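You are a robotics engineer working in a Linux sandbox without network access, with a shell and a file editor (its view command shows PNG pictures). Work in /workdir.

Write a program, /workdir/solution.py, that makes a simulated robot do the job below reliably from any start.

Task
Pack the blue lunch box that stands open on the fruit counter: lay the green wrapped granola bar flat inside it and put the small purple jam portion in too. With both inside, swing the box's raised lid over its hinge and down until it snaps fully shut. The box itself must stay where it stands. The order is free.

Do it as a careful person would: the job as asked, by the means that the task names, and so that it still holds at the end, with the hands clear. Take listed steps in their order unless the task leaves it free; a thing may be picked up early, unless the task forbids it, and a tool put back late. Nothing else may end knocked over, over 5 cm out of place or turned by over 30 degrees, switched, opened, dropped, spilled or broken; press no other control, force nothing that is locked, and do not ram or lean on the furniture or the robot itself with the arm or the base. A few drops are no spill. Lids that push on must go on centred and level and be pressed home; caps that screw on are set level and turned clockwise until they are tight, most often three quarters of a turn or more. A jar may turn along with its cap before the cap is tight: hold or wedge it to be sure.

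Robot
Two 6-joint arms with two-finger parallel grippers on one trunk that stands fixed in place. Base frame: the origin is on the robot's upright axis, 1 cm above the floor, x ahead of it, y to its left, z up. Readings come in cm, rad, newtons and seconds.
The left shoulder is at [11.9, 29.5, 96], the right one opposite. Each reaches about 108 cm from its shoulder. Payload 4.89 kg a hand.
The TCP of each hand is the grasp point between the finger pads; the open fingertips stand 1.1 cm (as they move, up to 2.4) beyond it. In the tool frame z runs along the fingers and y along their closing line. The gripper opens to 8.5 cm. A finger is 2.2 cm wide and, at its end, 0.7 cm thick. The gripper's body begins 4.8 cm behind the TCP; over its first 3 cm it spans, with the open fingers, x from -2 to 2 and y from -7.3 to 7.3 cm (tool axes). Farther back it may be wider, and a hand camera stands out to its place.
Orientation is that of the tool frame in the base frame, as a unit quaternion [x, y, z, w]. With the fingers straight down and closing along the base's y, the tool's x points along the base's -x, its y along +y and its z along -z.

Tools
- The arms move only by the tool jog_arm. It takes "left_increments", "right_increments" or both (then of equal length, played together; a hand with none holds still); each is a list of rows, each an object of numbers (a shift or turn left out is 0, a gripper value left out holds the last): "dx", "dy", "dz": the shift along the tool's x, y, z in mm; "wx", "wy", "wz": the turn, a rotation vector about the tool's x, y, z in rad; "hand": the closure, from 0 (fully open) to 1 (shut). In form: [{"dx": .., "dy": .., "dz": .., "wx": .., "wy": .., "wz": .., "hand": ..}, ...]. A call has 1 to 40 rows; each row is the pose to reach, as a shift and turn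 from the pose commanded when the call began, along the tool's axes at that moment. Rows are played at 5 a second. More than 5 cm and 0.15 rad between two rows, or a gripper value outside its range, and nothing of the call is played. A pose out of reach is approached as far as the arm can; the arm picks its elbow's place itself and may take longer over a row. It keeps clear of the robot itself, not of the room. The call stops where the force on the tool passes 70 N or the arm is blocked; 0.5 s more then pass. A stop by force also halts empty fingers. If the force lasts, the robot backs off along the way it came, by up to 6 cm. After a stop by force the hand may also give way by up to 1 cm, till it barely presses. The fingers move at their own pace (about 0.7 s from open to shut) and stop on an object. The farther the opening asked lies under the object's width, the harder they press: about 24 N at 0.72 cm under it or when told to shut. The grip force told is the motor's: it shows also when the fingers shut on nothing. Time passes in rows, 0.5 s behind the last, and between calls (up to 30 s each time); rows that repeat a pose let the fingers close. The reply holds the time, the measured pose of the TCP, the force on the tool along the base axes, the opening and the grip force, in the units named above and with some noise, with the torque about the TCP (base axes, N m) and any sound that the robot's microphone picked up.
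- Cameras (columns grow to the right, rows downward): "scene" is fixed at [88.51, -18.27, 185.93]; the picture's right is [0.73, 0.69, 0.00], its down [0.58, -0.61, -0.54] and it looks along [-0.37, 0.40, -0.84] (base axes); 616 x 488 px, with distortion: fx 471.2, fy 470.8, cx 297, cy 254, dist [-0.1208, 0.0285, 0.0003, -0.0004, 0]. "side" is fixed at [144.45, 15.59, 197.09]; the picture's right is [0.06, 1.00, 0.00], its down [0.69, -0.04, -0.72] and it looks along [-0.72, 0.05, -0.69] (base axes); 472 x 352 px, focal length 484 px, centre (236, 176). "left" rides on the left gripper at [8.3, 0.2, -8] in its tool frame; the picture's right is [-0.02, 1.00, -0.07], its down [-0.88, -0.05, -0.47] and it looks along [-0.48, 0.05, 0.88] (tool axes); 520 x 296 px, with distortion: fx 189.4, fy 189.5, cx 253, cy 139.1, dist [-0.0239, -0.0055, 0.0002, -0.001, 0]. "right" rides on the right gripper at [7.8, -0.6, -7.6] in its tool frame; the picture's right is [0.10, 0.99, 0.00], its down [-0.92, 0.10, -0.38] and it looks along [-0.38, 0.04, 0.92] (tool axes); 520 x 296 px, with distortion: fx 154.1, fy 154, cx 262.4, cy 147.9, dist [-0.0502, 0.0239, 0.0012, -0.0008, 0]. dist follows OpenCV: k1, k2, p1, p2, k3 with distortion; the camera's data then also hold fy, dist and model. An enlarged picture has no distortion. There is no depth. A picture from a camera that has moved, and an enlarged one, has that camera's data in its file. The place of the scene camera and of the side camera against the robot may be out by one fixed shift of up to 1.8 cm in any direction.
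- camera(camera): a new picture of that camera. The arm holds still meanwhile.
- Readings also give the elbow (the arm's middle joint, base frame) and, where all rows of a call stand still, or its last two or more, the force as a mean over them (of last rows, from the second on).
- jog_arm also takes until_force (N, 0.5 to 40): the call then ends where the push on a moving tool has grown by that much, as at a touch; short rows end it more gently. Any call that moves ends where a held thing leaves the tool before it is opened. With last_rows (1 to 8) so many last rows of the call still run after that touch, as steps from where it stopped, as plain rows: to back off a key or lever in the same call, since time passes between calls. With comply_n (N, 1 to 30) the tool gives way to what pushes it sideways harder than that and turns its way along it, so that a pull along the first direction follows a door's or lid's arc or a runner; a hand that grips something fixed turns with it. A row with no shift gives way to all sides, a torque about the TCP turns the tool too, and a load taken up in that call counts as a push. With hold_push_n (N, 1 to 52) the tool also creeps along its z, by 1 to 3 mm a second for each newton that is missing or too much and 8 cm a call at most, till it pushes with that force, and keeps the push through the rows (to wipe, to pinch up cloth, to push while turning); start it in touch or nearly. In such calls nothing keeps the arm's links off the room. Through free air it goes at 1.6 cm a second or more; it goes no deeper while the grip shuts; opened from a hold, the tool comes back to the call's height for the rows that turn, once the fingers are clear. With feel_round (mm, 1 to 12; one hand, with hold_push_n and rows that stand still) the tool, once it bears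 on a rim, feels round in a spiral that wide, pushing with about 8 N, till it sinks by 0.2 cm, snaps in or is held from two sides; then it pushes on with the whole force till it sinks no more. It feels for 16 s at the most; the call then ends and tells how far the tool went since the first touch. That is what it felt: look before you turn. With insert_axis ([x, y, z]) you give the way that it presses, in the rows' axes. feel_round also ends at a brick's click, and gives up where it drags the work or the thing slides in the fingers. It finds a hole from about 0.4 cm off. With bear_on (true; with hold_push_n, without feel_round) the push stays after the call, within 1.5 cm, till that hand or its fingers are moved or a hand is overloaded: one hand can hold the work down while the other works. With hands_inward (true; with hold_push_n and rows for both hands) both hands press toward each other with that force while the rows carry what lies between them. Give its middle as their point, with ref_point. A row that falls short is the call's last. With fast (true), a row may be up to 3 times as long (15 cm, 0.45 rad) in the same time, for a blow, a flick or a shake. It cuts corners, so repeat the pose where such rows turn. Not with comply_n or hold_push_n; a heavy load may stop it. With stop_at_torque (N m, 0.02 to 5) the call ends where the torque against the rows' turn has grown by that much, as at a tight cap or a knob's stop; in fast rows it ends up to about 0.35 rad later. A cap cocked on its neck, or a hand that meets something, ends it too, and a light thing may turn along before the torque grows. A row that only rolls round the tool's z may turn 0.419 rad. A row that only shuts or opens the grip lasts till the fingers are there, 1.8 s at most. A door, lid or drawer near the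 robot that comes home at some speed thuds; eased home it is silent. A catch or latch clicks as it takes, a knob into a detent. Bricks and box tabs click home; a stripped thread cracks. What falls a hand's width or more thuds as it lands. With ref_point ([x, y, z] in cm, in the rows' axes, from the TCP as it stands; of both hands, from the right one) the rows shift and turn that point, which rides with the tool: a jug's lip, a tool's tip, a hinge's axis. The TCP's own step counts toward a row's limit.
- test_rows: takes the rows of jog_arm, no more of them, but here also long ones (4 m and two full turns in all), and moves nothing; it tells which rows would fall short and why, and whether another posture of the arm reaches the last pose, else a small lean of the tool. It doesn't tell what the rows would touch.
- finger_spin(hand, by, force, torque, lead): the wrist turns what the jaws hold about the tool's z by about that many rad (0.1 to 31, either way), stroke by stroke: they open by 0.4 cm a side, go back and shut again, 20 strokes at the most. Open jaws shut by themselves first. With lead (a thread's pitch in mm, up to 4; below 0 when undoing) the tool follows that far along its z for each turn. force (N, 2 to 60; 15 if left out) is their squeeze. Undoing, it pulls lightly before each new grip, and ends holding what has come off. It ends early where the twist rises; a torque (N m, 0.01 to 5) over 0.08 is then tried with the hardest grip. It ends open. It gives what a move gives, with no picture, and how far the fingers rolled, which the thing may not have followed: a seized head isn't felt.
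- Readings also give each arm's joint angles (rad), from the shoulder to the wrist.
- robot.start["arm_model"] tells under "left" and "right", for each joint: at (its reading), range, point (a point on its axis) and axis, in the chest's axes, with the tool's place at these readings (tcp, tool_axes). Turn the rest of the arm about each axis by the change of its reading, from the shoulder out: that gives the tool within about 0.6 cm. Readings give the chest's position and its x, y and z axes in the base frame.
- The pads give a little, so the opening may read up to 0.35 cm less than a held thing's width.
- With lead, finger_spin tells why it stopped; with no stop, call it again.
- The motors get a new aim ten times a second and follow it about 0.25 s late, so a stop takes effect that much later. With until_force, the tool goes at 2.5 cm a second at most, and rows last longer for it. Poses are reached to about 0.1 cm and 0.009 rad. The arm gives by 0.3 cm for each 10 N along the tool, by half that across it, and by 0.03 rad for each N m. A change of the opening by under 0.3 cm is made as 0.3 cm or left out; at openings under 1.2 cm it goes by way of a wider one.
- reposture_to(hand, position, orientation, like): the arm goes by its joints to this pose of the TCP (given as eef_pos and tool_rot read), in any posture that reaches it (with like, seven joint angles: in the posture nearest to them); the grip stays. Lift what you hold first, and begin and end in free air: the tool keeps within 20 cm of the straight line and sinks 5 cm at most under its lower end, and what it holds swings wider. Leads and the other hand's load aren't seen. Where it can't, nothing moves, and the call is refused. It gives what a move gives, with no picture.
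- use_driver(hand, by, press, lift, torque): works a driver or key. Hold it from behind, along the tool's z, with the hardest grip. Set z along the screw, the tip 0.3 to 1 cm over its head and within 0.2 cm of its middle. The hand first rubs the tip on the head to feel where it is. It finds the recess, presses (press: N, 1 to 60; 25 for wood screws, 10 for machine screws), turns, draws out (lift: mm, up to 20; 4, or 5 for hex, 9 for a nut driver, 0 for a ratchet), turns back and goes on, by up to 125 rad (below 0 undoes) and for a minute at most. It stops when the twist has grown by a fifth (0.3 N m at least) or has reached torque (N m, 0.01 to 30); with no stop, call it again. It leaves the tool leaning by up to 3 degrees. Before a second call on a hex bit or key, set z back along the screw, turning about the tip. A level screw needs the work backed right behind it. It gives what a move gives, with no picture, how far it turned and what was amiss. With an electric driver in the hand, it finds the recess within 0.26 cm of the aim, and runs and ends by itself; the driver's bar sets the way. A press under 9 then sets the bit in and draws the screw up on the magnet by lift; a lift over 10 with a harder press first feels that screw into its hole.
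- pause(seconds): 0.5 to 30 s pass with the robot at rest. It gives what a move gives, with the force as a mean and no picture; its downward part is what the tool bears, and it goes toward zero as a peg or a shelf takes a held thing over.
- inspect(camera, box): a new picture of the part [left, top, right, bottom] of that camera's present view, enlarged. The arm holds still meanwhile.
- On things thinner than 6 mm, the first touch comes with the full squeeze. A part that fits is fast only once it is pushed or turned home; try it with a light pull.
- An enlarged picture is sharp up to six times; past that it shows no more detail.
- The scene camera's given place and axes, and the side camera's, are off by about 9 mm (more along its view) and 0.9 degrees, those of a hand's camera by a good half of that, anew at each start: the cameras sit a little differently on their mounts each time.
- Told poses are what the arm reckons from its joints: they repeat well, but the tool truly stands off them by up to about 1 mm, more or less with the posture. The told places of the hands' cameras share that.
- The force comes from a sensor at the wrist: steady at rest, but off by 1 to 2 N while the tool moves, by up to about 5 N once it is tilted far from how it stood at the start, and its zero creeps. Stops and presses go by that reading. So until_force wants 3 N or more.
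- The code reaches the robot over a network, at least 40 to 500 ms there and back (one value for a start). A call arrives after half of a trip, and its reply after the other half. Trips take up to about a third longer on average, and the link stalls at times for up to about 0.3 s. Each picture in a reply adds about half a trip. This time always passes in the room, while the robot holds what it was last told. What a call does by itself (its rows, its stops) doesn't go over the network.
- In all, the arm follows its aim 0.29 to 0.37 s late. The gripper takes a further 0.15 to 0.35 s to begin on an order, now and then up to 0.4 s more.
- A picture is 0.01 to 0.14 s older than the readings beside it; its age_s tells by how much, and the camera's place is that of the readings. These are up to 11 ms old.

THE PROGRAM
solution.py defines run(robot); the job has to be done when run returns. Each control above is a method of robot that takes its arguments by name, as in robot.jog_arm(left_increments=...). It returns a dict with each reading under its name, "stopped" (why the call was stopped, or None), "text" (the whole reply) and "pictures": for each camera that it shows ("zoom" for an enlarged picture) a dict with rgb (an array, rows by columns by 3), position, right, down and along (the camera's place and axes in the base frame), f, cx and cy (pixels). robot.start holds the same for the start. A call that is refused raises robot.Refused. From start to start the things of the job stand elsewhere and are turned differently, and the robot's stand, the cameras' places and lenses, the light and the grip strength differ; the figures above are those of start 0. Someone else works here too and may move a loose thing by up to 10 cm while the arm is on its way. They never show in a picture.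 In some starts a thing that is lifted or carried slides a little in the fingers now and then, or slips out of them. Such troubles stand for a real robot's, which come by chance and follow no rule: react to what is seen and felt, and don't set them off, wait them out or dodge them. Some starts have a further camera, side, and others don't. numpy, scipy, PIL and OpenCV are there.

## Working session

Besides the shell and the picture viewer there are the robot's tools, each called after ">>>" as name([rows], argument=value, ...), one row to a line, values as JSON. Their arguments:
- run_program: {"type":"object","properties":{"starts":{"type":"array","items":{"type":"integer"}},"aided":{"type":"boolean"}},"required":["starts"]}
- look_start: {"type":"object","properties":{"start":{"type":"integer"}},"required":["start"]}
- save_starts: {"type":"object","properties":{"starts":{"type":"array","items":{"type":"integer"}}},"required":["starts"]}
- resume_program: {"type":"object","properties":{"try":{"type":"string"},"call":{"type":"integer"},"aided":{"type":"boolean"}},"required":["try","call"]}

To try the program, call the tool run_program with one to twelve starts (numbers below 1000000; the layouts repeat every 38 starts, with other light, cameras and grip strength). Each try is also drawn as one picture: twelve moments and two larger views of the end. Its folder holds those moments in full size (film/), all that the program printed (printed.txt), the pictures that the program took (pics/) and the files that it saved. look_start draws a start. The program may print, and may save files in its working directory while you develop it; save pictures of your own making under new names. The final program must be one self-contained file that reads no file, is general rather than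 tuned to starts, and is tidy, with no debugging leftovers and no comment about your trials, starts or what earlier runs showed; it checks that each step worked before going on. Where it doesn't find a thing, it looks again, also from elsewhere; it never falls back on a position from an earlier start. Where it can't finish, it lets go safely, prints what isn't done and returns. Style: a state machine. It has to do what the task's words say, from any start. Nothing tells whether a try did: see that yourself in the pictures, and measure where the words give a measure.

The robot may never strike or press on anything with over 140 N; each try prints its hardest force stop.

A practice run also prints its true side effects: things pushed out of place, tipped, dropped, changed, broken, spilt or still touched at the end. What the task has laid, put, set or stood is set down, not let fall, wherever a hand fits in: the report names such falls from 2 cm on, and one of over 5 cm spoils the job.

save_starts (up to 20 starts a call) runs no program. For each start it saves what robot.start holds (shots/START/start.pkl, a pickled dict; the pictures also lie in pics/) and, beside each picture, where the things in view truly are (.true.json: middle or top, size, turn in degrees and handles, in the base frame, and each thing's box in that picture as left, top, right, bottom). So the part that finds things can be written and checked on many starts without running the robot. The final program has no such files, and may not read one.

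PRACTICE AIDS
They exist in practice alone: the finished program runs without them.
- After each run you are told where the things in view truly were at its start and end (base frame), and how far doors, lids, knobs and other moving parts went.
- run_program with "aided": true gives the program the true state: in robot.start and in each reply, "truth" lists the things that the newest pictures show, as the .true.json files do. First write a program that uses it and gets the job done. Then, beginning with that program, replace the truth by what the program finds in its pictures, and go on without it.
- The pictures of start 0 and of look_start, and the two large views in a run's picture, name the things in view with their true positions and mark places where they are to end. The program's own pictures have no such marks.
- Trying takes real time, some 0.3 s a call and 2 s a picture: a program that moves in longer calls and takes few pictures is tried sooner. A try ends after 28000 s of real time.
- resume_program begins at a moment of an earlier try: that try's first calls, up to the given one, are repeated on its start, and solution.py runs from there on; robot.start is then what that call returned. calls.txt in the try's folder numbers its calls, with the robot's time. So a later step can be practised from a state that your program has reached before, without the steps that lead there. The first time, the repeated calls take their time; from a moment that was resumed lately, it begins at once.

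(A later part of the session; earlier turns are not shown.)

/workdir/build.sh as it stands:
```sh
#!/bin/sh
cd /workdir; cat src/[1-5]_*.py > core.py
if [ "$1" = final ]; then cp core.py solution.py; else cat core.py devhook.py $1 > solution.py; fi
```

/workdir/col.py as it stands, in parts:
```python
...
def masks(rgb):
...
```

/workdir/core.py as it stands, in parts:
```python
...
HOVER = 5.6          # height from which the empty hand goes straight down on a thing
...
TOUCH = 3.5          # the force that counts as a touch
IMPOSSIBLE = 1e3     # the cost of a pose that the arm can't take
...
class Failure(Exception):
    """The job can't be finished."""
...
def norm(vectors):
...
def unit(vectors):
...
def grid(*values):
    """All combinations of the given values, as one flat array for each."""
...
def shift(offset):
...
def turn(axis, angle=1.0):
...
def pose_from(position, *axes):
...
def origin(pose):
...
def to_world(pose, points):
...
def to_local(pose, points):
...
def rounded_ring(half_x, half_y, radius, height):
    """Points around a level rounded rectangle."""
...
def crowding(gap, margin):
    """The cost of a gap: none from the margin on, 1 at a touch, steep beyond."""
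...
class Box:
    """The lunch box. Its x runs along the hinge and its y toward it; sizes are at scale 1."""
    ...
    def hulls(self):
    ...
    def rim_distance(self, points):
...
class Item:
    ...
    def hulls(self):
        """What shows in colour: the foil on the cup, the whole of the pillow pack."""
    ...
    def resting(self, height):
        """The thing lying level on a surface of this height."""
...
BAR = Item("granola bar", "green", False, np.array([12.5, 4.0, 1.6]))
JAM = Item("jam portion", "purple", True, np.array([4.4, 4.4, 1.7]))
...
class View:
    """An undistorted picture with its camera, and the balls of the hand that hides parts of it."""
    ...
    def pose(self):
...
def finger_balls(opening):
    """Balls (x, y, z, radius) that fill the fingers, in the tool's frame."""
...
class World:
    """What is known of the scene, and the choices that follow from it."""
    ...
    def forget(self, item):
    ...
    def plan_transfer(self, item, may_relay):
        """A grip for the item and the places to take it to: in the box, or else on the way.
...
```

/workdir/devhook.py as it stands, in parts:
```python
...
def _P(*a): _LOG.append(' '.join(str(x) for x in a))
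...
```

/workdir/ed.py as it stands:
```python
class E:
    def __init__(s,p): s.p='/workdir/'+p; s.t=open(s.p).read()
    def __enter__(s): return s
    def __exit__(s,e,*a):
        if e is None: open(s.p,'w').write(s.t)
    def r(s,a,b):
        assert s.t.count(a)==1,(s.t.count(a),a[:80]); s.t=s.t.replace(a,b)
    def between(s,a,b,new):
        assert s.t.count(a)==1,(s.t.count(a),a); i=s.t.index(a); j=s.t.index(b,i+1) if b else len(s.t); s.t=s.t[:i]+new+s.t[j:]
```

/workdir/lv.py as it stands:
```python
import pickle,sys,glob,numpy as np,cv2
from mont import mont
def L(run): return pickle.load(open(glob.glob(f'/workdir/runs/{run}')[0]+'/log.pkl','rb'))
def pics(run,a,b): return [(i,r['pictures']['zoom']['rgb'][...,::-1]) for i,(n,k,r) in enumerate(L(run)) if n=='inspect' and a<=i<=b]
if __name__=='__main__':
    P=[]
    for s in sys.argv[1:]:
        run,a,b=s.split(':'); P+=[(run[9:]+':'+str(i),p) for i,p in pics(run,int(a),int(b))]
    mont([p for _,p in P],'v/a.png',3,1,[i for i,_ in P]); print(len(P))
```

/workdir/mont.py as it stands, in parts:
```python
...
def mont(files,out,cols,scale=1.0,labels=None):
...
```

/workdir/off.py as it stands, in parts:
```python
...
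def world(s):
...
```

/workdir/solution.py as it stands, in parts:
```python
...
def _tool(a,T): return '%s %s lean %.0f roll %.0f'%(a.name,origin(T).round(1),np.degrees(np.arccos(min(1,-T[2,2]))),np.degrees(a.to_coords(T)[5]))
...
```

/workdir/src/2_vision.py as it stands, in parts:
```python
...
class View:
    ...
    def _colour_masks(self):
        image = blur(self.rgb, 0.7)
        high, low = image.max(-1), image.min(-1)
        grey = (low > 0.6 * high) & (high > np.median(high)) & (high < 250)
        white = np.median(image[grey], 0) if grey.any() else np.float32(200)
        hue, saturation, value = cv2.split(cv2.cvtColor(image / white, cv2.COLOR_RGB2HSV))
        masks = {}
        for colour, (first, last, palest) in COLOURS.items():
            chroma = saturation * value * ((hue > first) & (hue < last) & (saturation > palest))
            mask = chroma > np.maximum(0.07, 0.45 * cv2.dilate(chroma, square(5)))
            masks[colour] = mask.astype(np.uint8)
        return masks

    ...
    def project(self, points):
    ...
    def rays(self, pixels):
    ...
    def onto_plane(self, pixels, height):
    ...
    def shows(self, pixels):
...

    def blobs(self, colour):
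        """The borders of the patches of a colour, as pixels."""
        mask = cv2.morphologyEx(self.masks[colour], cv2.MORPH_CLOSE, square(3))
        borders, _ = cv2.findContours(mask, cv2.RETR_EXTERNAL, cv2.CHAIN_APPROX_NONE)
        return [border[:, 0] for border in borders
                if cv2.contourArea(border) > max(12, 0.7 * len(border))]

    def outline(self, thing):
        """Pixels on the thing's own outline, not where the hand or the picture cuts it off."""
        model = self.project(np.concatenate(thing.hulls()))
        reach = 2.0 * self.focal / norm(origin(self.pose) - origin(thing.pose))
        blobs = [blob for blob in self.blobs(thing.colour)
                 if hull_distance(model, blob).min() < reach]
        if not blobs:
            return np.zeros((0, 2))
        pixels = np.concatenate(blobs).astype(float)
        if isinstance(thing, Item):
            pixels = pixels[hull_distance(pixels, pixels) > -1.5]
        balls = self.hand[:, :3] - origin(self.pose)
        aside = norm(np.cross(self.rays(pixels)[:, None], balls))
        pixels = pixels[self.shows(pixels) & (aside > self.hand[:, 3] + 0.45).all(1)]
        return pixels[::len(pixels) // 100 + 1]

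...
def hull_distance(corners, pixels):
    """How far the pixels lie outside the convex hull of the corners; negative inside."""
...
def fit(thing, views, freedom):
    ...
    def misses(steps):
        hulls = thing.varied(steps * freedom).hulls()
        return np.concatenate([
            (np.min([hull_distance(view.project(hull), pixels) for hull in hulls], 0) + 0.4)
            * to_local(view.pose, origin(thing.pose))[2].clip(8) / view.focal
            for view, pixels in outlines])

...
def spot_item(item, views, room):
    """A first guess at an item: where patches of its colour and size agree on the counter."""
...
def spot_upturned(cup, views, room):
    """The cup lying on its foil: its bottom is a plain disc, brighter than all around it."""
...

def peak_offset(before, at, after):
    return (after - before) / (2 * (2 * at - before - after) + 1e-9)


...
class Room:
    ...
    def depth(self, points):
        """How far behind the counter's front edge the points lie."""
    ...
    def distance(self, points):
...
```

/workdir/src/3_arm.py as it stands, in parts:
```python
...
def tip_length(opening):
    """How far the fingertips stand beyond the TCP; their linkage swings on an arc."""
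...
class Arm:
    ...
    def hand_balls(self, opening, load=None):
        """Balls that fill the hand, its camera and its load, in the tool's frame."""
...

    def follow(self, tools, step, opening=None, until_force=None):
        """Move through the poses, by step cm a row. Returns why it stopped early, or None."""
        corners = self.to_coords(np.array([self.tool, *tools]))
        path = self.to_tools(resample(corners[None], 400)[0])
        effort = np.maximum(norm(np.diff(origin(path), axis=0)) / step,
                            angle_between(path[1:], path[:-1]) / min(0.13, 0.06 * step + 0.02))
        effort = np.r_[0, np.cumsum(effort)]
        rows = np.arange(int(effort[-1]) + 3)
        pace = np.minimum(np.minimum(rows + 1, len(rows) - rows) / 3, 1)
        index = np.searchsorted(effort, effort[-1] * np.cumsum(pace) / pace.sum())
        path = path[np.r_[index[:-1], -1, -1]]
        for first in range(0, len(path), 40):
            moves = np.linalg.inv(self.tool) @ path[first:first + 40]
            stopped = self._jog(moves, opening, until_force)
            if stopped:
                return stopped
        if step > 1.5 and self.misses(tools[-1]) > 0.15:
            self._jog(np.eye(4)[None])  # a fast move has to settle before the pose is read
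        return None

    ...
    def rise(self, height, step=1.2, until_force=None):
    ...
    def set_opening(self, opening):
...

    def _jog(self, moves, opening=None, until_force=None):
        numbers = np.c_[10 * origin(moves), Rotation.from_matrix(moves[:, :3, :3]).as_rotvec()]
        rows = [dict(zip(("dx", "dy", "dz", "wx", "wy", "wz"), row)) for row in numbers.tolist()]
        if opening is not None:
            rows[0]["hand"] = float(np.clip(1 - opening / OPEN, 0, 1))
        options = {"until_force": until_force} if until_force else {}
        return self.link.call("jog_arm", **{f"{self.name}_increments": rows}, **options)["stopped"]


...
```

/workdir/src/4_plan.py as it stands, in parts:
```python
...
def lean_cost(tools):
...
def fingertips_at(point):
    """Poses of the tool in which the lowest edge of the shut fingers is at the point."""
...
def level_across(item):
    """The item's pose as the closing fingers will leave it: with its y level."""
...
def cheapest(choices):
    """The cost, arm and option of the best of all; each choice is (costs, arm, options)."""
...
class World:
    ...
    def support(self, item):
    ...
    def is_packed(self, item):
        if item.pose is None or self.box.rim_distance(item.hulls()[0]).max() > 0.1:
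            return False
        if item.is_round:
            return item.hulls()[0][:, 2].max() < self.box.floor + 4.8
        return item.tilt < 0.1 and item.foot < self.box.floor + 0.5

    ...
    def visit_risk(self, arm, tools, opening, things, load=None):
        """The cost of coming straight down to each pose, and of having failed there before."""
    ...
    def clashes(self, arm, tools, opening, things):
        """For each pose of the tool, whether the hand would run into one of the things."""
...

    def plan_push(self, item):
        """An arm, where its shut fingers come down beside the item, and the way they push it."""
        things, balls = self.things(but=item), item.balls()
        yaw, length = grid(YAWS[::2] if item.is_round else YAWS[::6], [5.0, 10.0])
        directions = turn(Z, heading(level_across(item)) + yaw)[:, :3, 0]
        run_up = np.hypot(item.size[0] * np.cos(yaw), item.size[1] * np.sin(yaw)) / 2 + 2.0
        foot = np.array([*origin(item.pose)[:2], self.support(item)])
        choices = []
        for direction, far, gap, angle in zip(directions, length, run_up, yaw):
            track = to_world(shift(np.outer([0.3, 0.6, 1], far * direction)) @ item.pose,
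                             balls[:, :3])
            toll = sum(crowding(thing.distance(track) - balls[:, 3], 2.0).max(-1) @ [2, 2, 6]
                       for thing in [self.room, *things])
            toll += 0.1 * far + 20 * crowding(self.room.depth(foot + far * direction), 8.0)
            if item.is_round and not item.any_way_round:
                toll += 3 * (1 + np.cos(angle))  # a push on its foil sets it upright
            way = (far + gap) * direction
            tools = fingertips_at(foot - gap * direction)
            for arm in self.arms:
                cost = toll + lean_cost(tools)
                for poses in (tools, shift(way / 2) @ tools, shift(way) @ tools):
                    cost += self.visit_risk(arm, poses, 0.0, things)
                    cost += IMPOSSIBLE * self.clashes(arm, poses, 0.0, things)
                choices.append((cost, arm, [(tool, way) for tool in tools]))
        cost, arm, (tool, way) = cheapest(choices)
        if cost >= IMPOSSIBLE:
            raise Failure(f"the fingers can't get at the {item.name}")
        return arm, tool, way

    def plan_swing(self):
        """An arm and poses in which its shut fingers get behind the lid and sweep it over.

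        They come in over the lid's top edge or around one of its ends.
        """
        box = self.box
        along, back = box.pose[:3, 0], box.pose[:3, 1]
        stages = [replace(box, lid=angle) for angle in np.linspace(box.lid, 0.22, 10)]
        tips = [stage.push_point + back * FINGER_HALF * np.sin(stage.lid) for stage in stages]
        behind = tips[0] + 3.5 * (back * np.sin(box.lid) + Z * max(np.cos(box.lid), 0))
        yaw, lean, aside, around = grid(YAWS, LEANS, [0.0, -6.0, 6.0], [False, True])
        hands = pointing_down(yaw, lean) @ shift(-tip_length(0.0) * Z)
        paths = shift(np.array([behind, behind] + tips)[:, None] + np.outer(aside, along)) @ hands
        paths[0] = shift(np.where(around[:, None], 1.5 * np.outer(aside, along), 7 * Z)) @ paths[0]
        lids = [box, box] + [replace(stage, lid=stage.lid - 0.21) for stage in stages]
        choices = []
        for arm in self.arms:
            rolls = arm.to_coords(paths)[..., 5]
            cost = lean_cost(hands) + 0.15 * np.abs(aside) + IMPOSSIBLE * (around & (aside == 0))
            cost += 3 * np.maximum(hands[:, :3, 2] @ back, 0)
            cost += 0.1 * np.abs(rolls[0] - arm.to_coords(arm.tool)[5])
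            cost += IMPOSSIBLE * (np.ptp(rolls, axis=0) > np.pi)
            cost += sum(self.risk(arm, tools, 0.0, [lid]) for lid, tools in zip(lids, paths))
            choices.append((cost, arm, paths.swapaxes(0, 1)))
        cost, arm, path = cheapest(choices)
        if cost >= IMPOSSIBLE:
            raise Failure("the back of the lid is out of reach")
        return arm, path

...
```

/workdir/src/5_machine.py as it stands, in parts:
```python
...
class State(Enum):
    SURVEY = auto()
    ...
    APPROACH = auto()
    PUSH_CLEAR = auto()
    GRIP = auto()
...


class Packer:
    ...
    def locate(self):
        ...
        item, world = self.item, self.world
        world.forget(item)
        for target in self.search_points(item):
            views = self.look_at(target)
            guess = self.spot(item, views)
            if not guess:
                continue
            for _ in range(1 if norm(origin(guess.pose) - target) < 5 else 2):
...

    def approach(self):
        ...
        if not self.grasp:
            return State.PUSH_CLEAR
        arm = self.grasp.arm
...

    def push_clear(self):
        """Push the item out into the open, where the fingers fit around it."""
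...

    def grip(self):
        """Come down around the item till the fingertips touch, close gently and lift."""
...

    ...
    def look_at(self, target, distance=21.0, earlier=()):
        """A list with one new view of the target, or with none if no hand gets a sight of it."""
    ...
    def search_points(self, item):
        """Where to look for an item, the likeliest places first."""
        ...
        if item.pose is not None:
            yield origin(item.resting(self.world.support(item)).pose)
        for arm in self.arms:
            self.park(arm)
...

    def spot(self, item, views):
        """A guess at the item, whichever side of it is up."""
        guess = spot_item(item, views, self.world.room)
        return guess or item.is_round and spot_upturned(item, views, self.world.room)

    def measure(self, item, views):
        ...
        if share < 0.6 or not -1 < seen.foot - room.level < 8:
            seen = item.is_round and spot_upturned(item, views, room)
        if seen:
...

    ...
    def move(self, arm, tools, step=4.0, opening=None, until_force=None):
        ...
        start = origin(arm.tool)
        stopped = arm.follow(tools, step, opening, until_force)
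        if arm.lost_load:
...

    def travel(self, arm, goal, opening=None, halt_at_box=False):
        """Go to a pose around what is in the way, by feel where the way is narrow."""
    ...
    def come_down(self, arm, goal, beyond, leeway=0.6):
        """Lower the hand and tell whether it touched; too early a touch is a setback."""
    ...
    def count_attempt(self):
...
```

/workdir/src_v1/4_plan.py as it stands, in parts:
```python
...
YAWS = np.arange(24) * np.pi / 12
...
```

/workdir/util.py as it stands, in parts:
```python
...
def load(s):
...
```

View /workdir/v/a.png

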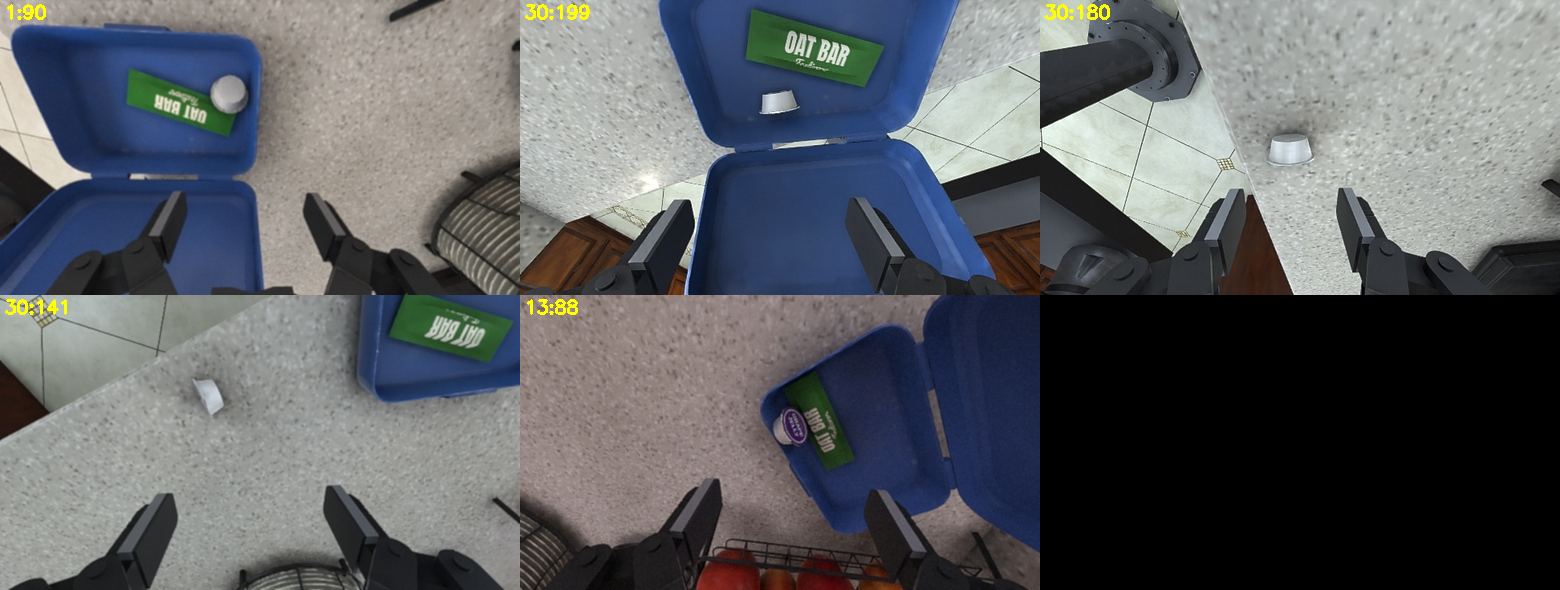

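```bash
cd /workdir; cp -r src src_v2; cat > tmp1.py <<'EOF'
from ed import E
with E('src/2_vision.py') as e:
    e.r('''        masks = {}
        for colour''','''        masks = {"white": ((saturation < 0.25) & (value > 0.4)).astype(np.uint8)}
        for colour''')
    e.r('''    def blobs(self, colour):''','''    def clear_of_hand(self, pixels):
        balls = self.hand[:, :3] - origin(self.pose)
        aside = norm(np.cross(self.rays(pixels)[:, None], balls))
        return (aside > self.hand[:, 3] + 0.45).all(1)

    def pixel_size(self, point):
        return to_local(self.pose, point)[2].clip(8) / self.focal

    def blobs(self, colour):''')
    e.r('''        balls = self.hand[:, :3] - origin(self.pose)
        aside = norm(np.cross(self.rays(pixels)[:, None], balls))
        pixels = pixels[self.shows(pixels) & (aside > self.hand[:, 3] + 0.45).all(1)]
''','''        pixels = pixels[self.shows(pixels) & self.clear_of_hand(pixels)]
''')
    e.r('''            * to_local(view.pose, origin(thing.pose))[2].clip(8) / view.focal
            for view, pixels in outlines])''','''            * view.pixel_size(origin(thing.pose)) for view, pixels in outlines])''')
    e.r('''def peak_offset(''','''def spot_in_box(cup, views, box):
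    """The cup in the box with its foil out of sight: a white patch, broader than any print."""
    mouth = to_world(box.frame, rounded_ring(*np.subtract(Box.RIM, 0.6), Box.RIM_Z))
    middles = []
    for view in views:
        breadth = 2 * cv2.distanceTransform(view.masks["white"], cv2.DIST_L2, 3)
        pixels = np.argwhere(breadth * view.pixel_size(origin(box.pose)) > 1.1)[:, ::-1]
        pixels = pixels[hull_distance(view.project(mouth), pixels) < 0]
        pixels = pixels[view.clear_of_hand(pixels)]
        if len(pixels) > 10:
            middles.append(np.median(view.onto_plane(pixels, box.floor + cup.size[2]), 0))
    if len(middles) < np.clip(len(views), 1, 2):
        return None
    play = Box.FLOOR_HALF * box.scale - cup.size[0] / 2
    x, y = np.clip(to_local(box.pose, np.median(middles, 0))[:2], -play, play)
    return replace(cup, pose=box.pose @ shift([x, y, 0])).resting(box.floor)


def peak_offset(''')
with E('src/3_arm.py') as e:
    e.r('def follow(self, tools, step, opening=None, until_force=None):','def follow(self, tools, step, opening=None, **options):')
    e.r('stopped = self._jog(moves, opening, until_force)','stopped = self._jog(moves, opening, **options)')
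    e.r('def _jog(self, moves, opening=None, until_force=None):','def _jog(self, moves, opening=None, **options):')
    e.r('''        options = {"until_force": until_force} if until_force else {}
''','''        options = {name: value for name, value in options.items() if value}
''')
with E('src/4_plan.py') as e:
    e.between('''        if item.pose is None or self.box.rim_distance(item.hulls()[0]).max() > 0.1:''','''        return item.tilt < 0.1''','''        if item.pose is None:
            return False
        hull = item.hulls()[0]
        inward, heights = -self.box.rim_distance(hull), hull[:, 2] - self.box.floor
        if inward.min() < -0.1:
            return False
        if item.is_round:
            return (heights < np.where(inward > 0.5, 5.8, 3.8)).all()  # under the lid's dome
''')
    e.between('    def plan_push(self, item):','    def plan_swing','''    def plan_drag(self, item):
        """An arm, the pose in which its shut fingers bear on the item, and the way to draw it."""
        things, balls = self.things(but=item), item.balls()
        yaw, length = grid(YAWS, [2.0, 3.0, 4.0])
        ways = turn(Z, yaw)[:, :3, 0] * length[:, None]
        track = shift(np.multiply.outer([0.5, 1], ways)) @ item.resting(self.support(item)).pose
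        gaps = np.min([thing.distance(to_world(track, balls[:, :3])) - balls[:, 3]
                       for thing in [self.room, *things]], 0)
        toll = crowding(gaps, 2.0).sum((0, 2)) + 0.3 * length
        way = ways[np.argmin(toll + 5 * crowding(self.room.depth(origin(track[1])), 8.0))]
        spots = grid([0.0] if item.is_round else [-2.5, 0, 2.5], [-0.6, 0, 0.6], [0.0])
        spots = to_world(level_across(item), np.stack(spots, -1)) + item.size[2] / 2 * Z
        tools = np.concatenate([fingertips_at(spot) for spot in spots])
        off_middle = np.repeat(norm(spots - origin(item.pose)), len(tools) // len(spots))
        cost, arm, tool = cheapest(
            (lean_cost(tools) + 0.3 * off_middle
             + sum(self.visit_risk(arm, poses, 0.0, things)
                   + IMPOSSIBLE * self.clashes(arm, poses, 0.0, things)
                   for poses in (tools, shift(way / 2) @ tools, shift(way) @ tools)), arm, tools)
            for arm in self.arms)
        if cost >= IMPOSSIBLE:
            raise Failure(f"the fingers can't get at the {item.name}")
        return arm, tool, way

''')
with E('src/5_machine.py') as e:
    e.r('    PUSH_CLEAR = auto()','    DRAG_CLEAR = auto()')
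    e.r('return State.PUSH_CLEAR','return State.DRAG_CLEAR')
    e.between('    def push_clear(self):','    def grip(self):','''    def drag_clear(self):
        """Bear lightly on the item and draw it to where the fingers fit around it."""
        item = self.item
        self.count_attempt()
        arm, tool, way = self.world.plan_drag(item)
        arm.set_opening(0.0)
        self.travel(arm, shift(HOVER * Z) @ tool)
        if self.come_down(arm, tool, beyond=1.0, leeway=1.5):
            arm.follow([shift(way) @ arm.tool], 0.15, hold_push_n=TOUCH)
            item.pose = shift(way) @ item.pose
        arm.rise(HOVER)
        return State.LOCATE

''')
    e.r('''        guess = spot_item(item, views, self.world.room)
        return guess or item.is_round and spot_upturned(item, views, self.world.room)
''','''        return spot_item(item, views, self.world.room) or self.spot_white_side(item, views)

    def spot_white_side(self, item, views):
        if not item.is_round:
            return None
        return (spot_in_box(item, views, self.world.box)
                or spot_upturned(item, views, self.world.room))
''')
    e.r('seen = item.is_round and spot_upturned(item, views, room)','seen = self.spot_white_side(item, views)')
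    e.r('stopped = arm.follow(tools, step, opening, until_force)','stopped = arm.follow(tools, step, opening, until_force=until_force)')
EOF
python3 tmp1.py && ./build.sh t_rim.py; cat off.py | head -40; cat slide.py | head -40
```

```text
import sys,time,pickle
from core import *
from util import load,mont
class R: pass
def world(s):
    D=pickle.load(open(f'runs/005_start{s}/survey.pkl','rb'));r=R();r.start=D['start'];link=Link(r);arms={n:Arm(link,n) for n in SURVEY};views=[]
    for rep in D['views']:
        a=arms[rep['arm']];b=finger_balls(8.5);tool=View(rep['pictures']['zoom']).told@np.linalg.inv(a.mount)
        views.append(View(rep['pictures']['zoom'],a,np.c_[to_world(tool,b[:,:3]),b[:,3]]))
    arms=list(arms.values());t=time.time()
    level=calibrate(views,arms,96+np.arange(-9,4,1.5));t1=time.time();room=Room(views,level);t2=time.time()
    box,sh=fit(spot_box(views,level),views,BOX_FREE);T=load(s)[1];w=World(arms,room,box)
    print(s,'box',(origin(box.pose)-T['lunch box']['top']+.4*Z).round(2),round((np.degrees(heading(box.pose))-T['lunch box']['yaw']+180)%360-180,1),round(np.degrees(box.lid),1),round(sh,2),end=' | ')
    for it in (BAR,JAM):
        g,sh=fit(spot_item(it,views,room),views,ITEM_LYING);w.note(g)
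        print((origin(g.pose)-T[it.name]['centre']).round(2),round(g.size[0]-T[it.name]['size'][0],2),round(sh,2),end=' | ')
    print(np.round([t1-t,t2-t1,time.time()-t2],1))
    return w,views
if __name__=='__main__':
    ims=[];W={}
    for s in [0,2,3,4,8,11,18,19,25,28,30,36]:
        w,v=world(s);W[s]=w
        ims.append(cv2.resize(cv2.applyColorMap(np.clip(w.room.heights*10,0,255).astype(np.uint8),cv2.COLORMAP_JET)[::-1,::-1],None,fx=3,fy=3,interpolation=0))
    mont(ims,'v/a.png',3,1,list(W));pickle.dump(W,open('worlds.pkl','wb'))
from lv import *
from scipy.spatial.transform import Rotation as Ro
import sys
for d in sorted(sum([glob.glob('runs/'+a) for a in sys.argv[1:]],[])):
    l=L(d[5:]);last=None;out=[]
    for i,(n,kw,r) in enumerate(l):
        if n=='jog_arm': last=r
        if n=='inspect' and kw['camera'] in('left','right') and last[kw['camera']+'_grasp_force']>3 and last[kw['camera']+'_grip_width']>1:
            a=kw['camera'];R=Ro.from_quat(last[a+'_tool_rot']).as_matrix();tip=np.array(last[a+'_eef_pos'])+2.27*R[:,2]
            low=tip[2]-1.1*abs(R[2,0])
            for t in r['truth']:
                if t['name'] in('granola bar','jam portion') and np.linalg.norm(np.array(t['centre'])-tip)<4.5:
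                    out.append('%s x%.1f foot%.2f t%d'%(t['name'][0],((np.array(t['centre'])-tip)@R)[0],t['foot_top_z'][0]-low,t['tilt']))
    print(d[5:],' | '.join(out))
```

```bash
cd /workdir; cat > tmp2.py <<'EOF'
from lv import *
from core import *
import os
from collections import Counter
C=Counter();bad=[]
for d in sorted(glob.glob('runs/01[0-4]*')):
    if not os.path.exists(d+'/log.pkl'): continue
    l=L(d[5:]);T={};last={}
    for i,(n,kw,r) in enumerate(l):
        last.update(r)
        for t in r.get('truth') or []:
            if t['name']!='lunch box' or 'top' in t: T[t['name']]=t
        if n=='inspect' and kw['camera'] in('left','right') and i>30:
            a=kw['camera'];b=T['lunch box']
            box=Box(shift(np.array(b['top'])-.4*Z)@turn(Z,np.radians(b['yaw'])),b['size'][0]/18.0,1.83)
            tool=pose_from(last[a+'_eef_pos'],*Rotation.from_quat(last[a+'_tool_rot']).as_matrix().T);fb=finger_balls(last[a+'_grip_width'])
            v=View(r['pictures']['zoom'],None,np.c_[to_world(tool,fb[:,:3]),fb[:,3]])
            if last[a+'_grasp_force']>3: continue
            g=spot_in_box(JAM,[v],box);c=np.array(T['jam portion']['centre'])
            inside=box.rim_distance(c)<0; vis=bool(v.shows(v.project(c)))
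            k=(bool(inside),vis if inside else None,g is not None);C[k]+=1
            if k in((False,None,True),): bad.append((d[5:]+':'+str(i),v.rgb[...,::-1].astype(np.uint8)))
            if (d[5:],i) in (('014_start1',90),('014_start30',199)): print(d,i,g and origin(g.pose).round(1),c)
print(C,[b[0] for b in bad])
if bad: mont([p for _,p in bad[:6]],'v/a.png',3,1,[i for i,_ in bad[:6]])
EOF
python3 tmp2.py
```

```text
runs/014_start1 90 [76.2 39.6 95.4] [76.8 39.7 96.3]
runs/014_start30 199 [76.2 20.3 95.1] [75.6 20.7 95.8]
Counter({(False, None, False): 194, (False, None, True): 109, (True, True, True): 50, (True, True, False): 33, (True, False, False): 10, (True, False, True): 2}) ['010_start0:39', '010_start0:41', '010_start0:43', '011_start18:58', '011_start18:61', '011_start18:64', '011_start24:33', '011_start24:56', '011_start24:59', '011_start3:111', '011_start3:114', '011_start35:57', '011_start35:60', '011_start36:60', '011_start36:63', '011_start4:56', '011_start4:59', '012_start3:56', '012_start3:59', '012_start3:71', '012_start3:76', '012_start3:79', '012_start41:59', '012_start41:62', '013_start1:86', '013_start1:89', '013_start1:102', '013_start1:103', '013_start1:107', '013_start1:114', '013_start1:120', '013_start1:123', '013_start1:151', '013_start1:154', '013_start1:157', '013_start10:98', '013_start10:122', '013_start10:145', '013_start10:153', '013_start10:156', '013_start12:108', '013_start12:111', '013_start5:148', '013_start5:154', '013_start5:165', '013_start5:177', '013_start5:185', '013_start5:191', '013_start6:51', '013_start6:52', '013_start6:56', '013_start6:59', '013_start6:72', '013_start6:73', '013_start6:77', '013_start6:80', '013_start7:89', '013_start7:92', '013_start7:105', '013_start7:106', '013_start7:110', '013_start7:117', '013_start7:124',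 '013_start7:130', '013_start7:153', '013_start7:164', '014_start1:45', '014_start1:49', '014_start1:51', '014_start1:53', '014_start1:70', '014_start1:72', '014_start1:74', '014_start10:55', '014_start13:47', '014_start13:51', '014_start13:53', '014_start13:63', '014_start13:65', '014_start13:67', '014_start30:49', '014_start30:52', '014_start30:54', '014_start30:56', '014_start30:71', '014_start30:73', '014_start30:111', '014_start30:114', '014_start30:121', '014_start30:123', '014_start30:125', '014_start30:128', '014_start30:137', '014_start30:139', '014_start30:141', '014_start30:155', '014_start30:157', '014_start30:159', '014_start30:161', '014_start30:171', '014_start30:173', '014_start30:175', '014_start5:41', '014_start5:46', '014_start5:48', '014_start5:51', '014_start5:66', '014_start5:68', '014_start5:70']
```

```bash
cd /workdir; cat > tmp1.py <<'EOF'
from ed import E
with E('src/2_vision.py') as e:
    e.between('''    """The cup in the box with its foil''','''        if len(pixels) > 10''','''    """The cup in the box with its foil out of sight: a white patch that isn't the bar's print."""
    mouth = to_world(box.frame, rounded_ring(*np.subtract(Box.RIM, 0.6), Box.RIM_Z))
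    middles = []
    for view in views:
        breadth = cv2.distanceTransform(view.masks["white"], cv2.DIST_L2, 3)
        breadth *= 2 * view.pixel_size(origin(box.pose) + 2 * Z)
        green = view.blobs("green")
        wrapper = np.zeros_like(breadth)
        if green:
            cv2.fillConvexPoly(wrapper, cv2.convexHull(np.concatenate(green)), 1.0)
        pixels = np.argwhere(breadth > 1.0 + 1.4 * wrapper)[:, ::-1]
        pixels = pixels[hull_distance(view.project(mouth), pixels) < 0]
        pixels = pixels[view.clear_of_hand(pixels)]
''')
EOF
python3 tmp1.py && ./build.sh t_rim.py; python3 tmp2.py | cut -c1-900
```

```text
runs/014_start1 90 [76.3 39.7 95.4] [76.8 39.7 96.3]
runs/014_start30 199 [75.8 21.  95.1] [75.6 20.7 95.8]
Counter({(False, None, False): 289, (True, True, False): 63, (True, True, True): 20, (False, None, True): 14, (True, False, False): 12}) ['010_start0:39', '010_start0:41', '010_start0:43', '011_start24:33', '013_start5:148', '013_start5:154', '013_start5:165', '013_start5:177', '013_start5:185', '013_start5:191', '014_start1:74', '014_start10:55', '014_start30:137', '014_start30:171']
```

```bash
cd /workdir; python3 lv.py 010_start0:39:39 011_start24:33:33 013_start5:148:148 014_start1:74:74 014_start10:55:55 014_start30:137:137
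```

```text
6
```

View /workdir/v/a.png

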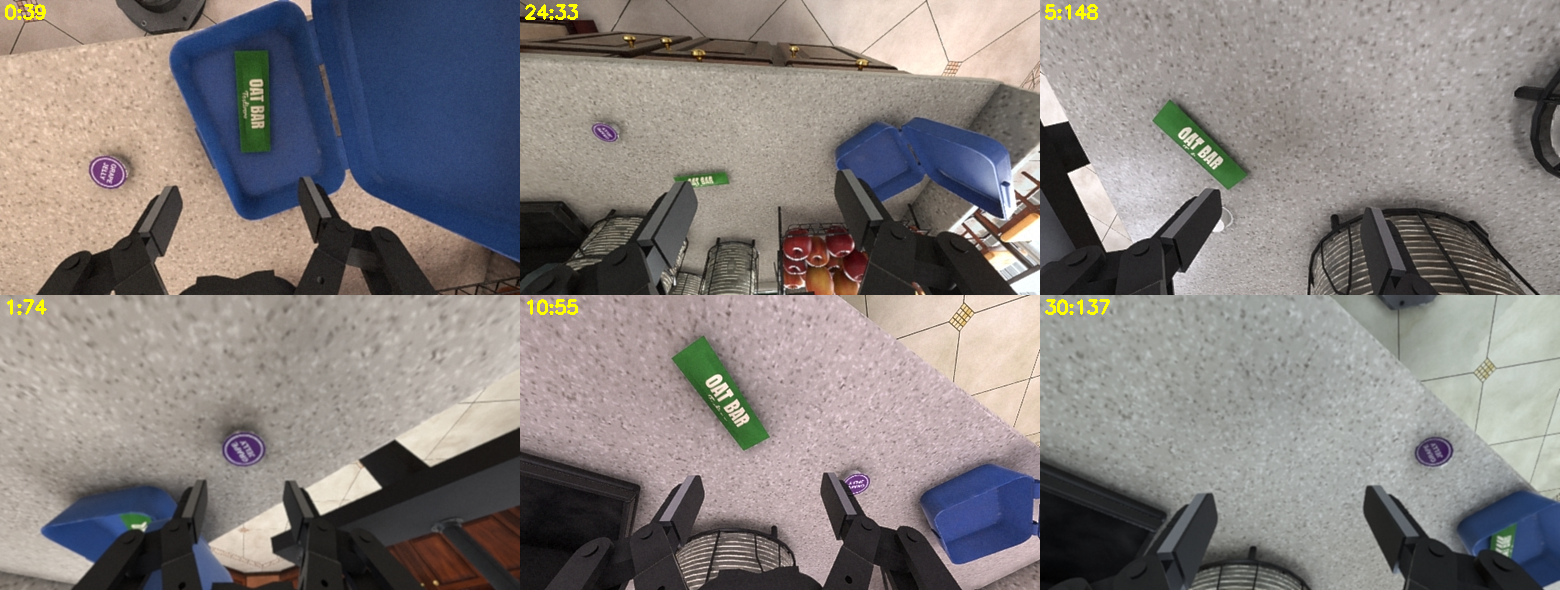

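```bash
cd /workdir; cat > tmp1.py <<'EOF'
from ed import E
with E('src/2_vision.py') as e:
    e.between('''    """The cup in the box with its foil''','''    if len(middles) <''','''    """The cup in the box with its foil out of sight: a white patch that isn't the bar's print."""
    mouth = to_world(box.frame, rounded_ring(*np.subtract(Box.RIM, 0.6), Box.RIM_Z))
    middles = []
    for view in views:
        inside = view.region(view.project(mouth))
        steep = unit(origin(view.pose) - origin(box.pose))[2] > 0.75
        if not steep or view.masks["blue"][inside].sum() < max(0.4 * inside.sum(), 2000):
            continue
        breadth = cv2.distanceTransform(view.masks["white"], cv2.DIST_L2, 3)
        breadth *= 2 * view.pixel_size(origin(box.pose) + 2 * Z) * inside
        green = view.blobs("green")
        on_wrapper = view.region(np.concatenate(green)) if green else False
        pixels = np.argwhere(breadth > np.where(on_wrapper, 2.4, 1.0))[:, ::-1]
        pixels = pixels[view.clear_of_hand(pixels)]
        if len(pixels) > 10:
            middles.append(np.median(view.onto_plane(pixels, box.floor + cup.size[2]), 0))
''')
    e.r('''    def clear_of_hand(self''','''    def region(self, pixels):
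        """The convex hull of the pixels, as a mask."""
        hull = cv2.convexHull(np.round(pixels).astype(np.int32))
        return cv2.fillConvexPoly(np.zeros(self.rgb.shape[:2], np.uint8), hull, 1) > 0

    def clear_of_hand(self''')
with E('src/5_machine.py') as e:
    e.r('''        world.forget(item)
        for target in self.search_points(item):
            views = self.look_at(target)
''','''        world.forget(item)
        tried = []
        for target in self.search_points(item):
            views = self.look_at(target, earlier=tried)
            tried += views
''')
    e.r('''            yield origin(item.resting(self.world.support(item)).pose)
''','''            yield from [origin(item.resting(self.world.support(item)).pose)] * 3
''')
EOF
python3 tmp1.py && ./build.sh t_rim.py; python3 tmp2.py | cut -c1-900; grep -E "fit.*box" runs/010_start0/log.txt | head -3 | cut -c1-150; python3 -c "
from lv import *
l=L('010_start0')
print([t for t in l[39][2]['truth'] if t['name']=='lunch box'])"
```

```text
runs/014_start1 90 [76.3 39.7 95.4] [76.8 39.7 96.3]
runs/014_start30 199 [75.8 21.  95.1] [75.6 20.7 95.8]
Counter({(False, None, False): 299, (True, True, False): 66, (True, True, True): 17, (True, False, False): 12, (False, None, True): 4}) ['010_start0:39', '010_start0:41', '011_start36:33', '012_start41:62']
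   fit 10 box [65.21 45.01 92.44] yaw 17.5 k 1.009 lid 104.8 share 0.93 | true [65.3, 45.0, 92.9] 17.0 [18.2, 11.0] 0
   fit 1 box [65.22 45.   92.44] yaw 17.5 k 1.009 lid 104.8 share 0.64 | true [65.3, 45.0, 92.9] 17.0 [18.2, 11.0] 0
   fit 2 box [65.26 44.95 92.44] yaw 17.3 k 1.009 lid 104.8 share 0.99 | true [65.3, 45.0, 92.9] 17.0 [18.2, 11.0] 0
[{'name': 'lunch box', 'top': [65.3, 45.0, 92.9], 'size': [18.2, 11.0], 'yaw': 17.0}, {'name': 'lunch box', 'centre': [65.3, 45.0, 94.7], 'size': [20.9, 13.7, 4.3], 'yaw': 17.0, 'tilt': 0, 'foot_top_z': [92.5, 96.8]}]
```

```bash
cd /workdir; cat > tmp1.py <<'EOF'
from ed import E
with E('src/2_vision.py') as e:
    e.r('cv2.distanceTransform(view.masks["white"], cv2.DIST_L2, 3)','cv2.distanceTransform(view.masks["white"] & inside, cv2.DIST_L2, 3)')
    e.r('+ 2 * Z) * inside','+ 2 * Z)')
EOF
python3 tmp1.py && ./build.sh t_rim.py; python3 tmp2.py | cut -c1-900
cat > tmp3.py <<'EOF'
import pickle,time
from core import *
from off import R
from solution import _tool
W=pickle.load(open('worlds.pkl','rb'))
for s in (0,3,30):
  w=W[s]
  for it,loc,yaw,tilt in ((BAR,[-4.8,-3.6,3.3],.07,.38),(BAR,[0,-7.9,.8],0,0),(BAR,[11.3,0,.8],1.57,0),(JAM,[0,-8.2,.85],0,0),(JAM,[0,8.5,.85],0,0)):
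    it=replace(w.items[it.name],pose=w.box.pose@shift(loc)@turn(Z,yaw)@turn(Y,tilt));t=time.time()
    try: g,_=w.plan_transfer(it,True)
    except Failure as f: g=str(f)
    try:
        a,T,way=w.plan_drag(it);r=(_tool(a,T),to_local(w.box.pose,origin(T@shift(2.4*Z))).round(1),(way@w.box.pose[:3,:3]).round(1))
    except Failure as f: r=f
    print(s,it.name[:3],loc,bool(g),r,'%.1f'%(time.time()-t))
EOF
python3 tmp3.py
```

```text
runs/014_start1 90 [76.3 39.7 95.4] [76.8 39.7 96.3]
runs/014_start30 199 [75.8 21.  95.1] [75.6 20.7 95.8]
Counter({(False, None, False): 303, (True, True, False): 67, (True, True, True): 16, (True, False, False): 12}) []
0 gra [-4.8, -3.6, 3.3] True ('left [61.7 40.1 98.9] lean 0 roll 12', array([-4.8, -3.6,  4.1]), array([3.5, 1.9, 0. ])) 1.9
0 gra [0, -7.9, 0.8] True ('left [67.9 36.4 96.6] lean 12 roll 77', array([ 0. , -8.5,  1.8]), array([-0.2, -4. ,  0. ])) 1.6
0 gra [11.3, 0, 0.8] True the fingers can't get at the granola bar 1.7
0 jam [0, -8.2, 0.85] True ('left [67.7 36.6 96.5] lean 0 roll -98', array([-0.2, -8.8,  1.7]), array([-0.2, -4. ,  0. ])) 0.7
0 jam [0, 8.5, 0.85] False the fingers can't get at the jam portion 0.7
3 gra [-4.8, -3.6, 3.3] True ('left [69.8 15.9 99.4] lean 0 roll 64', array([-4.8, -3.6,  4.1]), array([3.3, 2.3, 0. ])) 1.7
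3 gra [0, -7.9, 0.8] True ('right [66.6  9.  97.2] lean 24 roll 0', array([-0. , -8.5,  2. ]), array([ 0.3, -4. ,  0. ])) 1.9
3 gra [11.3, 0, 0.8] True ('right [80.6  1.1 97.1] lean 36 roll 85', array([11.9,  0. ,  2.2]), array([4. , 0.3, 0. ])) 1.9
3 jam [0, -8.2, 0.85] True ('right [66.9  8.5 97.3] lean 24 roll -0', array([ 0.5, -8.5,  2.1]), array([ 0.3, -4. ,  0. ])) 0.7
3 jam [0, 8.5, 0.85] False the fingers can't get at the jam portion 0.6
30 gra [-4.8, -3.6, 3.3] True ('left [ 78.6  11.1 100.5] lean 0 roll 62', array([-4.8, -3.6,  4.1]), array([3.7, 1.6, 0. ])) 1.6
30 gra [0, -7.9, 0.8] False ('left [84.6 13.8 98.2] lean 12 roll 20', array([-0. , -8.5,  1.8]), array([-1.5, -3.7,  0. ])) 1.5
30 gra [11.3, 0, 0.8] False ('left [82.3 28.3 98.2] lean 12 roll -56', array([11.9, -0. ,  1.8]), array([ 4. , -0.4,  0. ])) 1.5
30 jam [0, -8.2, 0.85] False ('right [84.4 11.7 98.3] lean 36 roll -50', array([-0.5, -8.4,  2.3]), array([-0.3, -3. ,  0. ])) 0.6
30 jam [0, 8.5, 0.85] False the fingers can't get at the jam portion 0.5
```

```bash
cd /workdir; cat > tmp1.py <<'EOF'
from ed import E
with E('src/4_plan.py') as e:
    e.r('''        """For each pose of the tool, whether the hand would run into one of the things."""
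        balls = arm.hand_balls(opening)
''','''        """For each pose of the tool, whether the hand would meet or straddle one of the things."""
        between = grid([-0.7, 0.7], np.linspace(-0.5, 0.5, 9) * opening,
                       [tip_length(opening) - 0.9], [0.25])
        balls = np.r_[arm.hand_balls(opening), np.stack(between, -1)]
''')
EOF
python3 tmp1.py && ./build.sh t_rim.py; sed -i 's/bool(g),r/g if isinstance(g,str) else bool(g),r/' tmp3.py; python3 tmp3.py | cut -c1-110
```

```text
0 gra [-4.8, -3.6, 3.3] True ('left [61.7 40.1 98.9] lean 0 roll 12', array([-4.8, -3.6,  4.1]), array([3.5, 1
0 gra [0, -7.9, 0.8] False ('left [67.9 36.4 96.6] lean 12 roll 77', array([ 0. , -8.5,  1.8]), array([-0.2, -
0 gra [11.3, 0, 0.8] False the fingers can't get at the granola bar 2.6
0 jam [0, -8.2, 0.85] False ('left [67.7 36.6 96.5] lean 0 roll -98', array([-0.2, -8.8,  1.7]), array([-0.2, 
0 jam [0, 8.5, 0.85] False the fingers can't get at the jam portion 1.0
3 gra [-4.8, -3.6, 3.3] True ('left [69.8 15.9 99.4] lean 0 roll 64', array([-4.8, -3.6,  4.1]), array([3.3, 2
3 gra [0, -7.9, 0.8] False ('right [66.6  9.  97.2] lean 24 roll 0', array([-0. , -8.5,  2. ]), array([ 0.3, -
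3 gra [11.3, 0, 0.8] False ('right [80.6  1.1 97.1] lean 36 roll 85', array([11.9,  0. ,  2.2]), array([4. , 0
3 jam [0, -8.2, 0.85] False ('right [66.9  8.5 97.3] lean 24 roll -0', array([ 0.5, -8.5,  2.1]), array([ 0.3,
3 jam [0, 8.5, 0.85] False the fingers can't get at the jam portion 0.6
30 gra [-4.8, -3.6, 3.3] True ('left [ 78.6  11.1 100.5] lean 0 roll 62', array([-4.8, -3.6,  4.1]), array([3.
30 gra [0, -7.9, 0.8] False ('left [84.6 13.8 98.2] lean 12 roll 20', array([-0. , -8.5,  1.8]), array([-1.5, 
30 gra [11.3, 0, 0.8] False ('left [82.3 28.3 98.2] lean 12 roll -56', array([11.9, -0. ,  1.8]), array([ 4. ,
30 jam [0, -8.2, 0.85] False ('right [84.4 11.7 98.3] lean 36 roll -50', array([-0.5, -8.4,  2.3]), array([-0.
30 jam [0, 8.5, 0.85] False the fingers can't get at the jam portion 0.6
```

```bash
cd /workdir; cat t_rim.py > t_drag.py; cat >> t_drag.py <<'EOF'
_t0=_tamper
def _tamper(p,spy):
    _t0(p,spy); pt=World.plan_transfer; done=set()
    def plan(w,item,r):
        k=(item.name,bool(w.box.rim_distance(origin(item.pose))<0))
        if k not in done:
            done.add(k); return None,None
        return pt(w,item,r)
    World.plan_transfer=plan
    pd=World.plan_drag
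    def drag(w,item):
        r=pd(w,item); _P('   !! drag from',origin(item.pose).round(1),'way',r[2].round(1)); return r
    World.plan_drag=drag
EOF
./build.sh t_drag.py
```

```text
(no output)
```

>>> run_program(starts=[13,30,1], aided=true)

```text
start 13: the program ran to its end; ended at 273 s after 120 calls; force stops 0; side effects: granola bar was let fall 5 cm into its place; picture: runs/015_start13/film.png
truly, at the start (base frame, cm): granola bar middle [71.9, -11.4, 94.8], turned 171.0 degrees; lunch box top [79.5, 39.7, 94.4], turned 10.0 degrees; jam portion middle [73.3, 15.2, 94.9], turned -158.0 degrees; lunch box lid middle [77.6, 50.9, 105.1], turned to 105.0 degrees (shut 0.0, open 105.0)
truly, at the end (base frame, cm): granola bar middle [76.9, 37.0, 95.2], turned -178.0 degrees; lunch box top [79.5, 39.7, 94.4], turned 10.0 degrees; jam portion middle [79.9, 34.5, 97.5], turned -116.0 degrees; lunch box lid middle [79.6, 39.5, 100.8], turned to -0.0 degrees (shut 0.0, open 105.0)
truly, parts that move: lunch box lid turns from 0 (shut) to 105 (open) degrees: 105 at the start, -0 to 105 on the way, -0 at the end; cutlery drawer slides from 0 (shut) to 360 (open) mm: 0 at the start, 0 to 0 on the way, 0 at the end; spoon lever slides from 0 (shut) to 18 (open) mm: -0 at the start, -0 to -0 on the way, -0 at the end; bowl drawer slides from 0 (shut) to 360 (open) mm: 0 at the start, 0 to 0 on the way, 0 at the end; fruit drawer slides from 0 (shut) to 360 (open) mm: 0 at the start, 0 to 0 on the way, 0 at the end
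Trying again: the left hand met something on its way down.
The granola bar slipped from the fingers.
The jam portion slipped from the fingers.
Done: the bar and the jam are in the box, and its lid is snapped shut.
SUR CHO APP DRA LOC CHO APP GRI LOC CHO APP GRI CAR SET LOC CHO APP DRA LOC CHO APP GRI CAR SET LOC CHO SWI CHE PRE

start 30: the program ran to its end; ended at 428 s after 178 calls; force stops 0; side effects: granola bar was let fall 4 cm into its place; picture: runs/015_start30/film.png
truly, at the start (base frame, cm): granola bar middle [97.4, 5.2, 94.7], turned -51.0 degrees; lunch box top [77.2, 17.0, 94.3], turned 66.0 degrees; jam portion middle [88.9, -20.2, 94.7], turned -97.0 degrees; lunch box lid middle [67.3, 21.4, 104.5], turned to 105.0 degrees (shut 0.0, open 105.0)
truly, at the end (base frame, cm): granola bar middle [78.2, 15.1, 95.0], turned -110.0 degrees; lunch box top [77.2, 17.0, 94.3], turned 66.0 degrees; jam portion middle [78.2, 8.2, 97.2], turned 49.0 degrees; lunch box lid middle [77.4, 16.9, 100.3], turned to -0.0 degrees (shut 0.0, open 105.0)
truly, parts that move: lunch box lid turns from 0 (shut) to 105 (open) degrees: 105 at the start, -0 to 105 on the way, -0 at the end; bowl drawer slides from 0 (shut) to 360 (open) mm: 0 at the start, 0 to 0 on the way, 0 at the end; fruit drawer slides from 0 (shut) to 360 (open) mm: 0 at the start, 0 to 0 on the way, 0 at the end; spoon lever slides from 0 (shut) to 18 (open) mm: -0 at the start, -0 to -0 on the way, -0 at the end
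The granola bar slipped from the fingers.
The granola bar slipped from the fingers.
The jam portion slipped from the fingers.
The jam portion slipped from the fingers.
Done: the bar and the jam are in the box, and its lid is snapped shut.
SUR CHO APP DRA LOC CHO APP GRI CAR LOC CHO APP GRI CAR SET LOC CHO APP DRA LOC CHO APP GRI CAR SET LOC CHO APP GRI CAR SET LOC CHO APP LOC CHO APP GRI CAR SET LOC CHO SWI CHE PRE

start 1: the program ran to its end; ended at 306 s after 130 calls; force stops 0; side effects: jam portion was let fall 4 cm into its place; picture: runs/015_start1/film.png
truly, at the start (base frame, cm): granola bar middle [77.6, 4.6, 95.0], turned -173.0 degrees; lunch box top [68.9, 41.7, 94.6], turned 150.0 degrees; jam portion middle [71.7, 19.4, 95.0], turned -15.0 degrees; lunch box lid middle [63.1, 31.7, 105.6], turned to 105.0 degrees (shut 0.0, open 105.0)
truly, at the end (base frame, cm): granola bar middle [72.0, 39.7, 95.4], turned -56.0 degrees; lunch box top [69.0, 41.7, 94.6], turned 150.0 degrees; jam portion middle [73.2, 37.0, 97.0], turned -180.0 degrees; lunch box lid middle [69.1, 41.9, 101.2], turned to -0.0 degrees (shut 0.0, open 105.0); lunch box middle [69.0, 41.7, 96.4], turned 150.0 degrees
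truly, parts that move: lunch box lid turns from 0 (shut) to 105 (open) degrees: 105 at the start, -0 to 105 on the way, -0 at the end; spoon lever slides from 0 (shut) to 18 (open) mm: -0 at the start, -0 to -0 on the way, -0 at the end; bowl drawer slides from 0 (shut) to 360 (open) mm: 0 at the start, 0 to 0 on the way, 0 at the end; fruit drawer slides from 0 (shut) to 360 (open) mm: 0 at the start, 0 to 0 on the way, 0 at the end
The granola bar slipped from the fingers.
The jam portion slipped from the fingers.
Done: the bar and the jam are in the box, and its lid is snapped shut.
SUR CHO APP DRA LOC CHO APP GRI CAR SET LOC CHO APP DRA LOC CHO APP DRA LOC CHO APP GRI LOC CHO APP GRI CAR SET LOC CHO SWI CHE PRE
```

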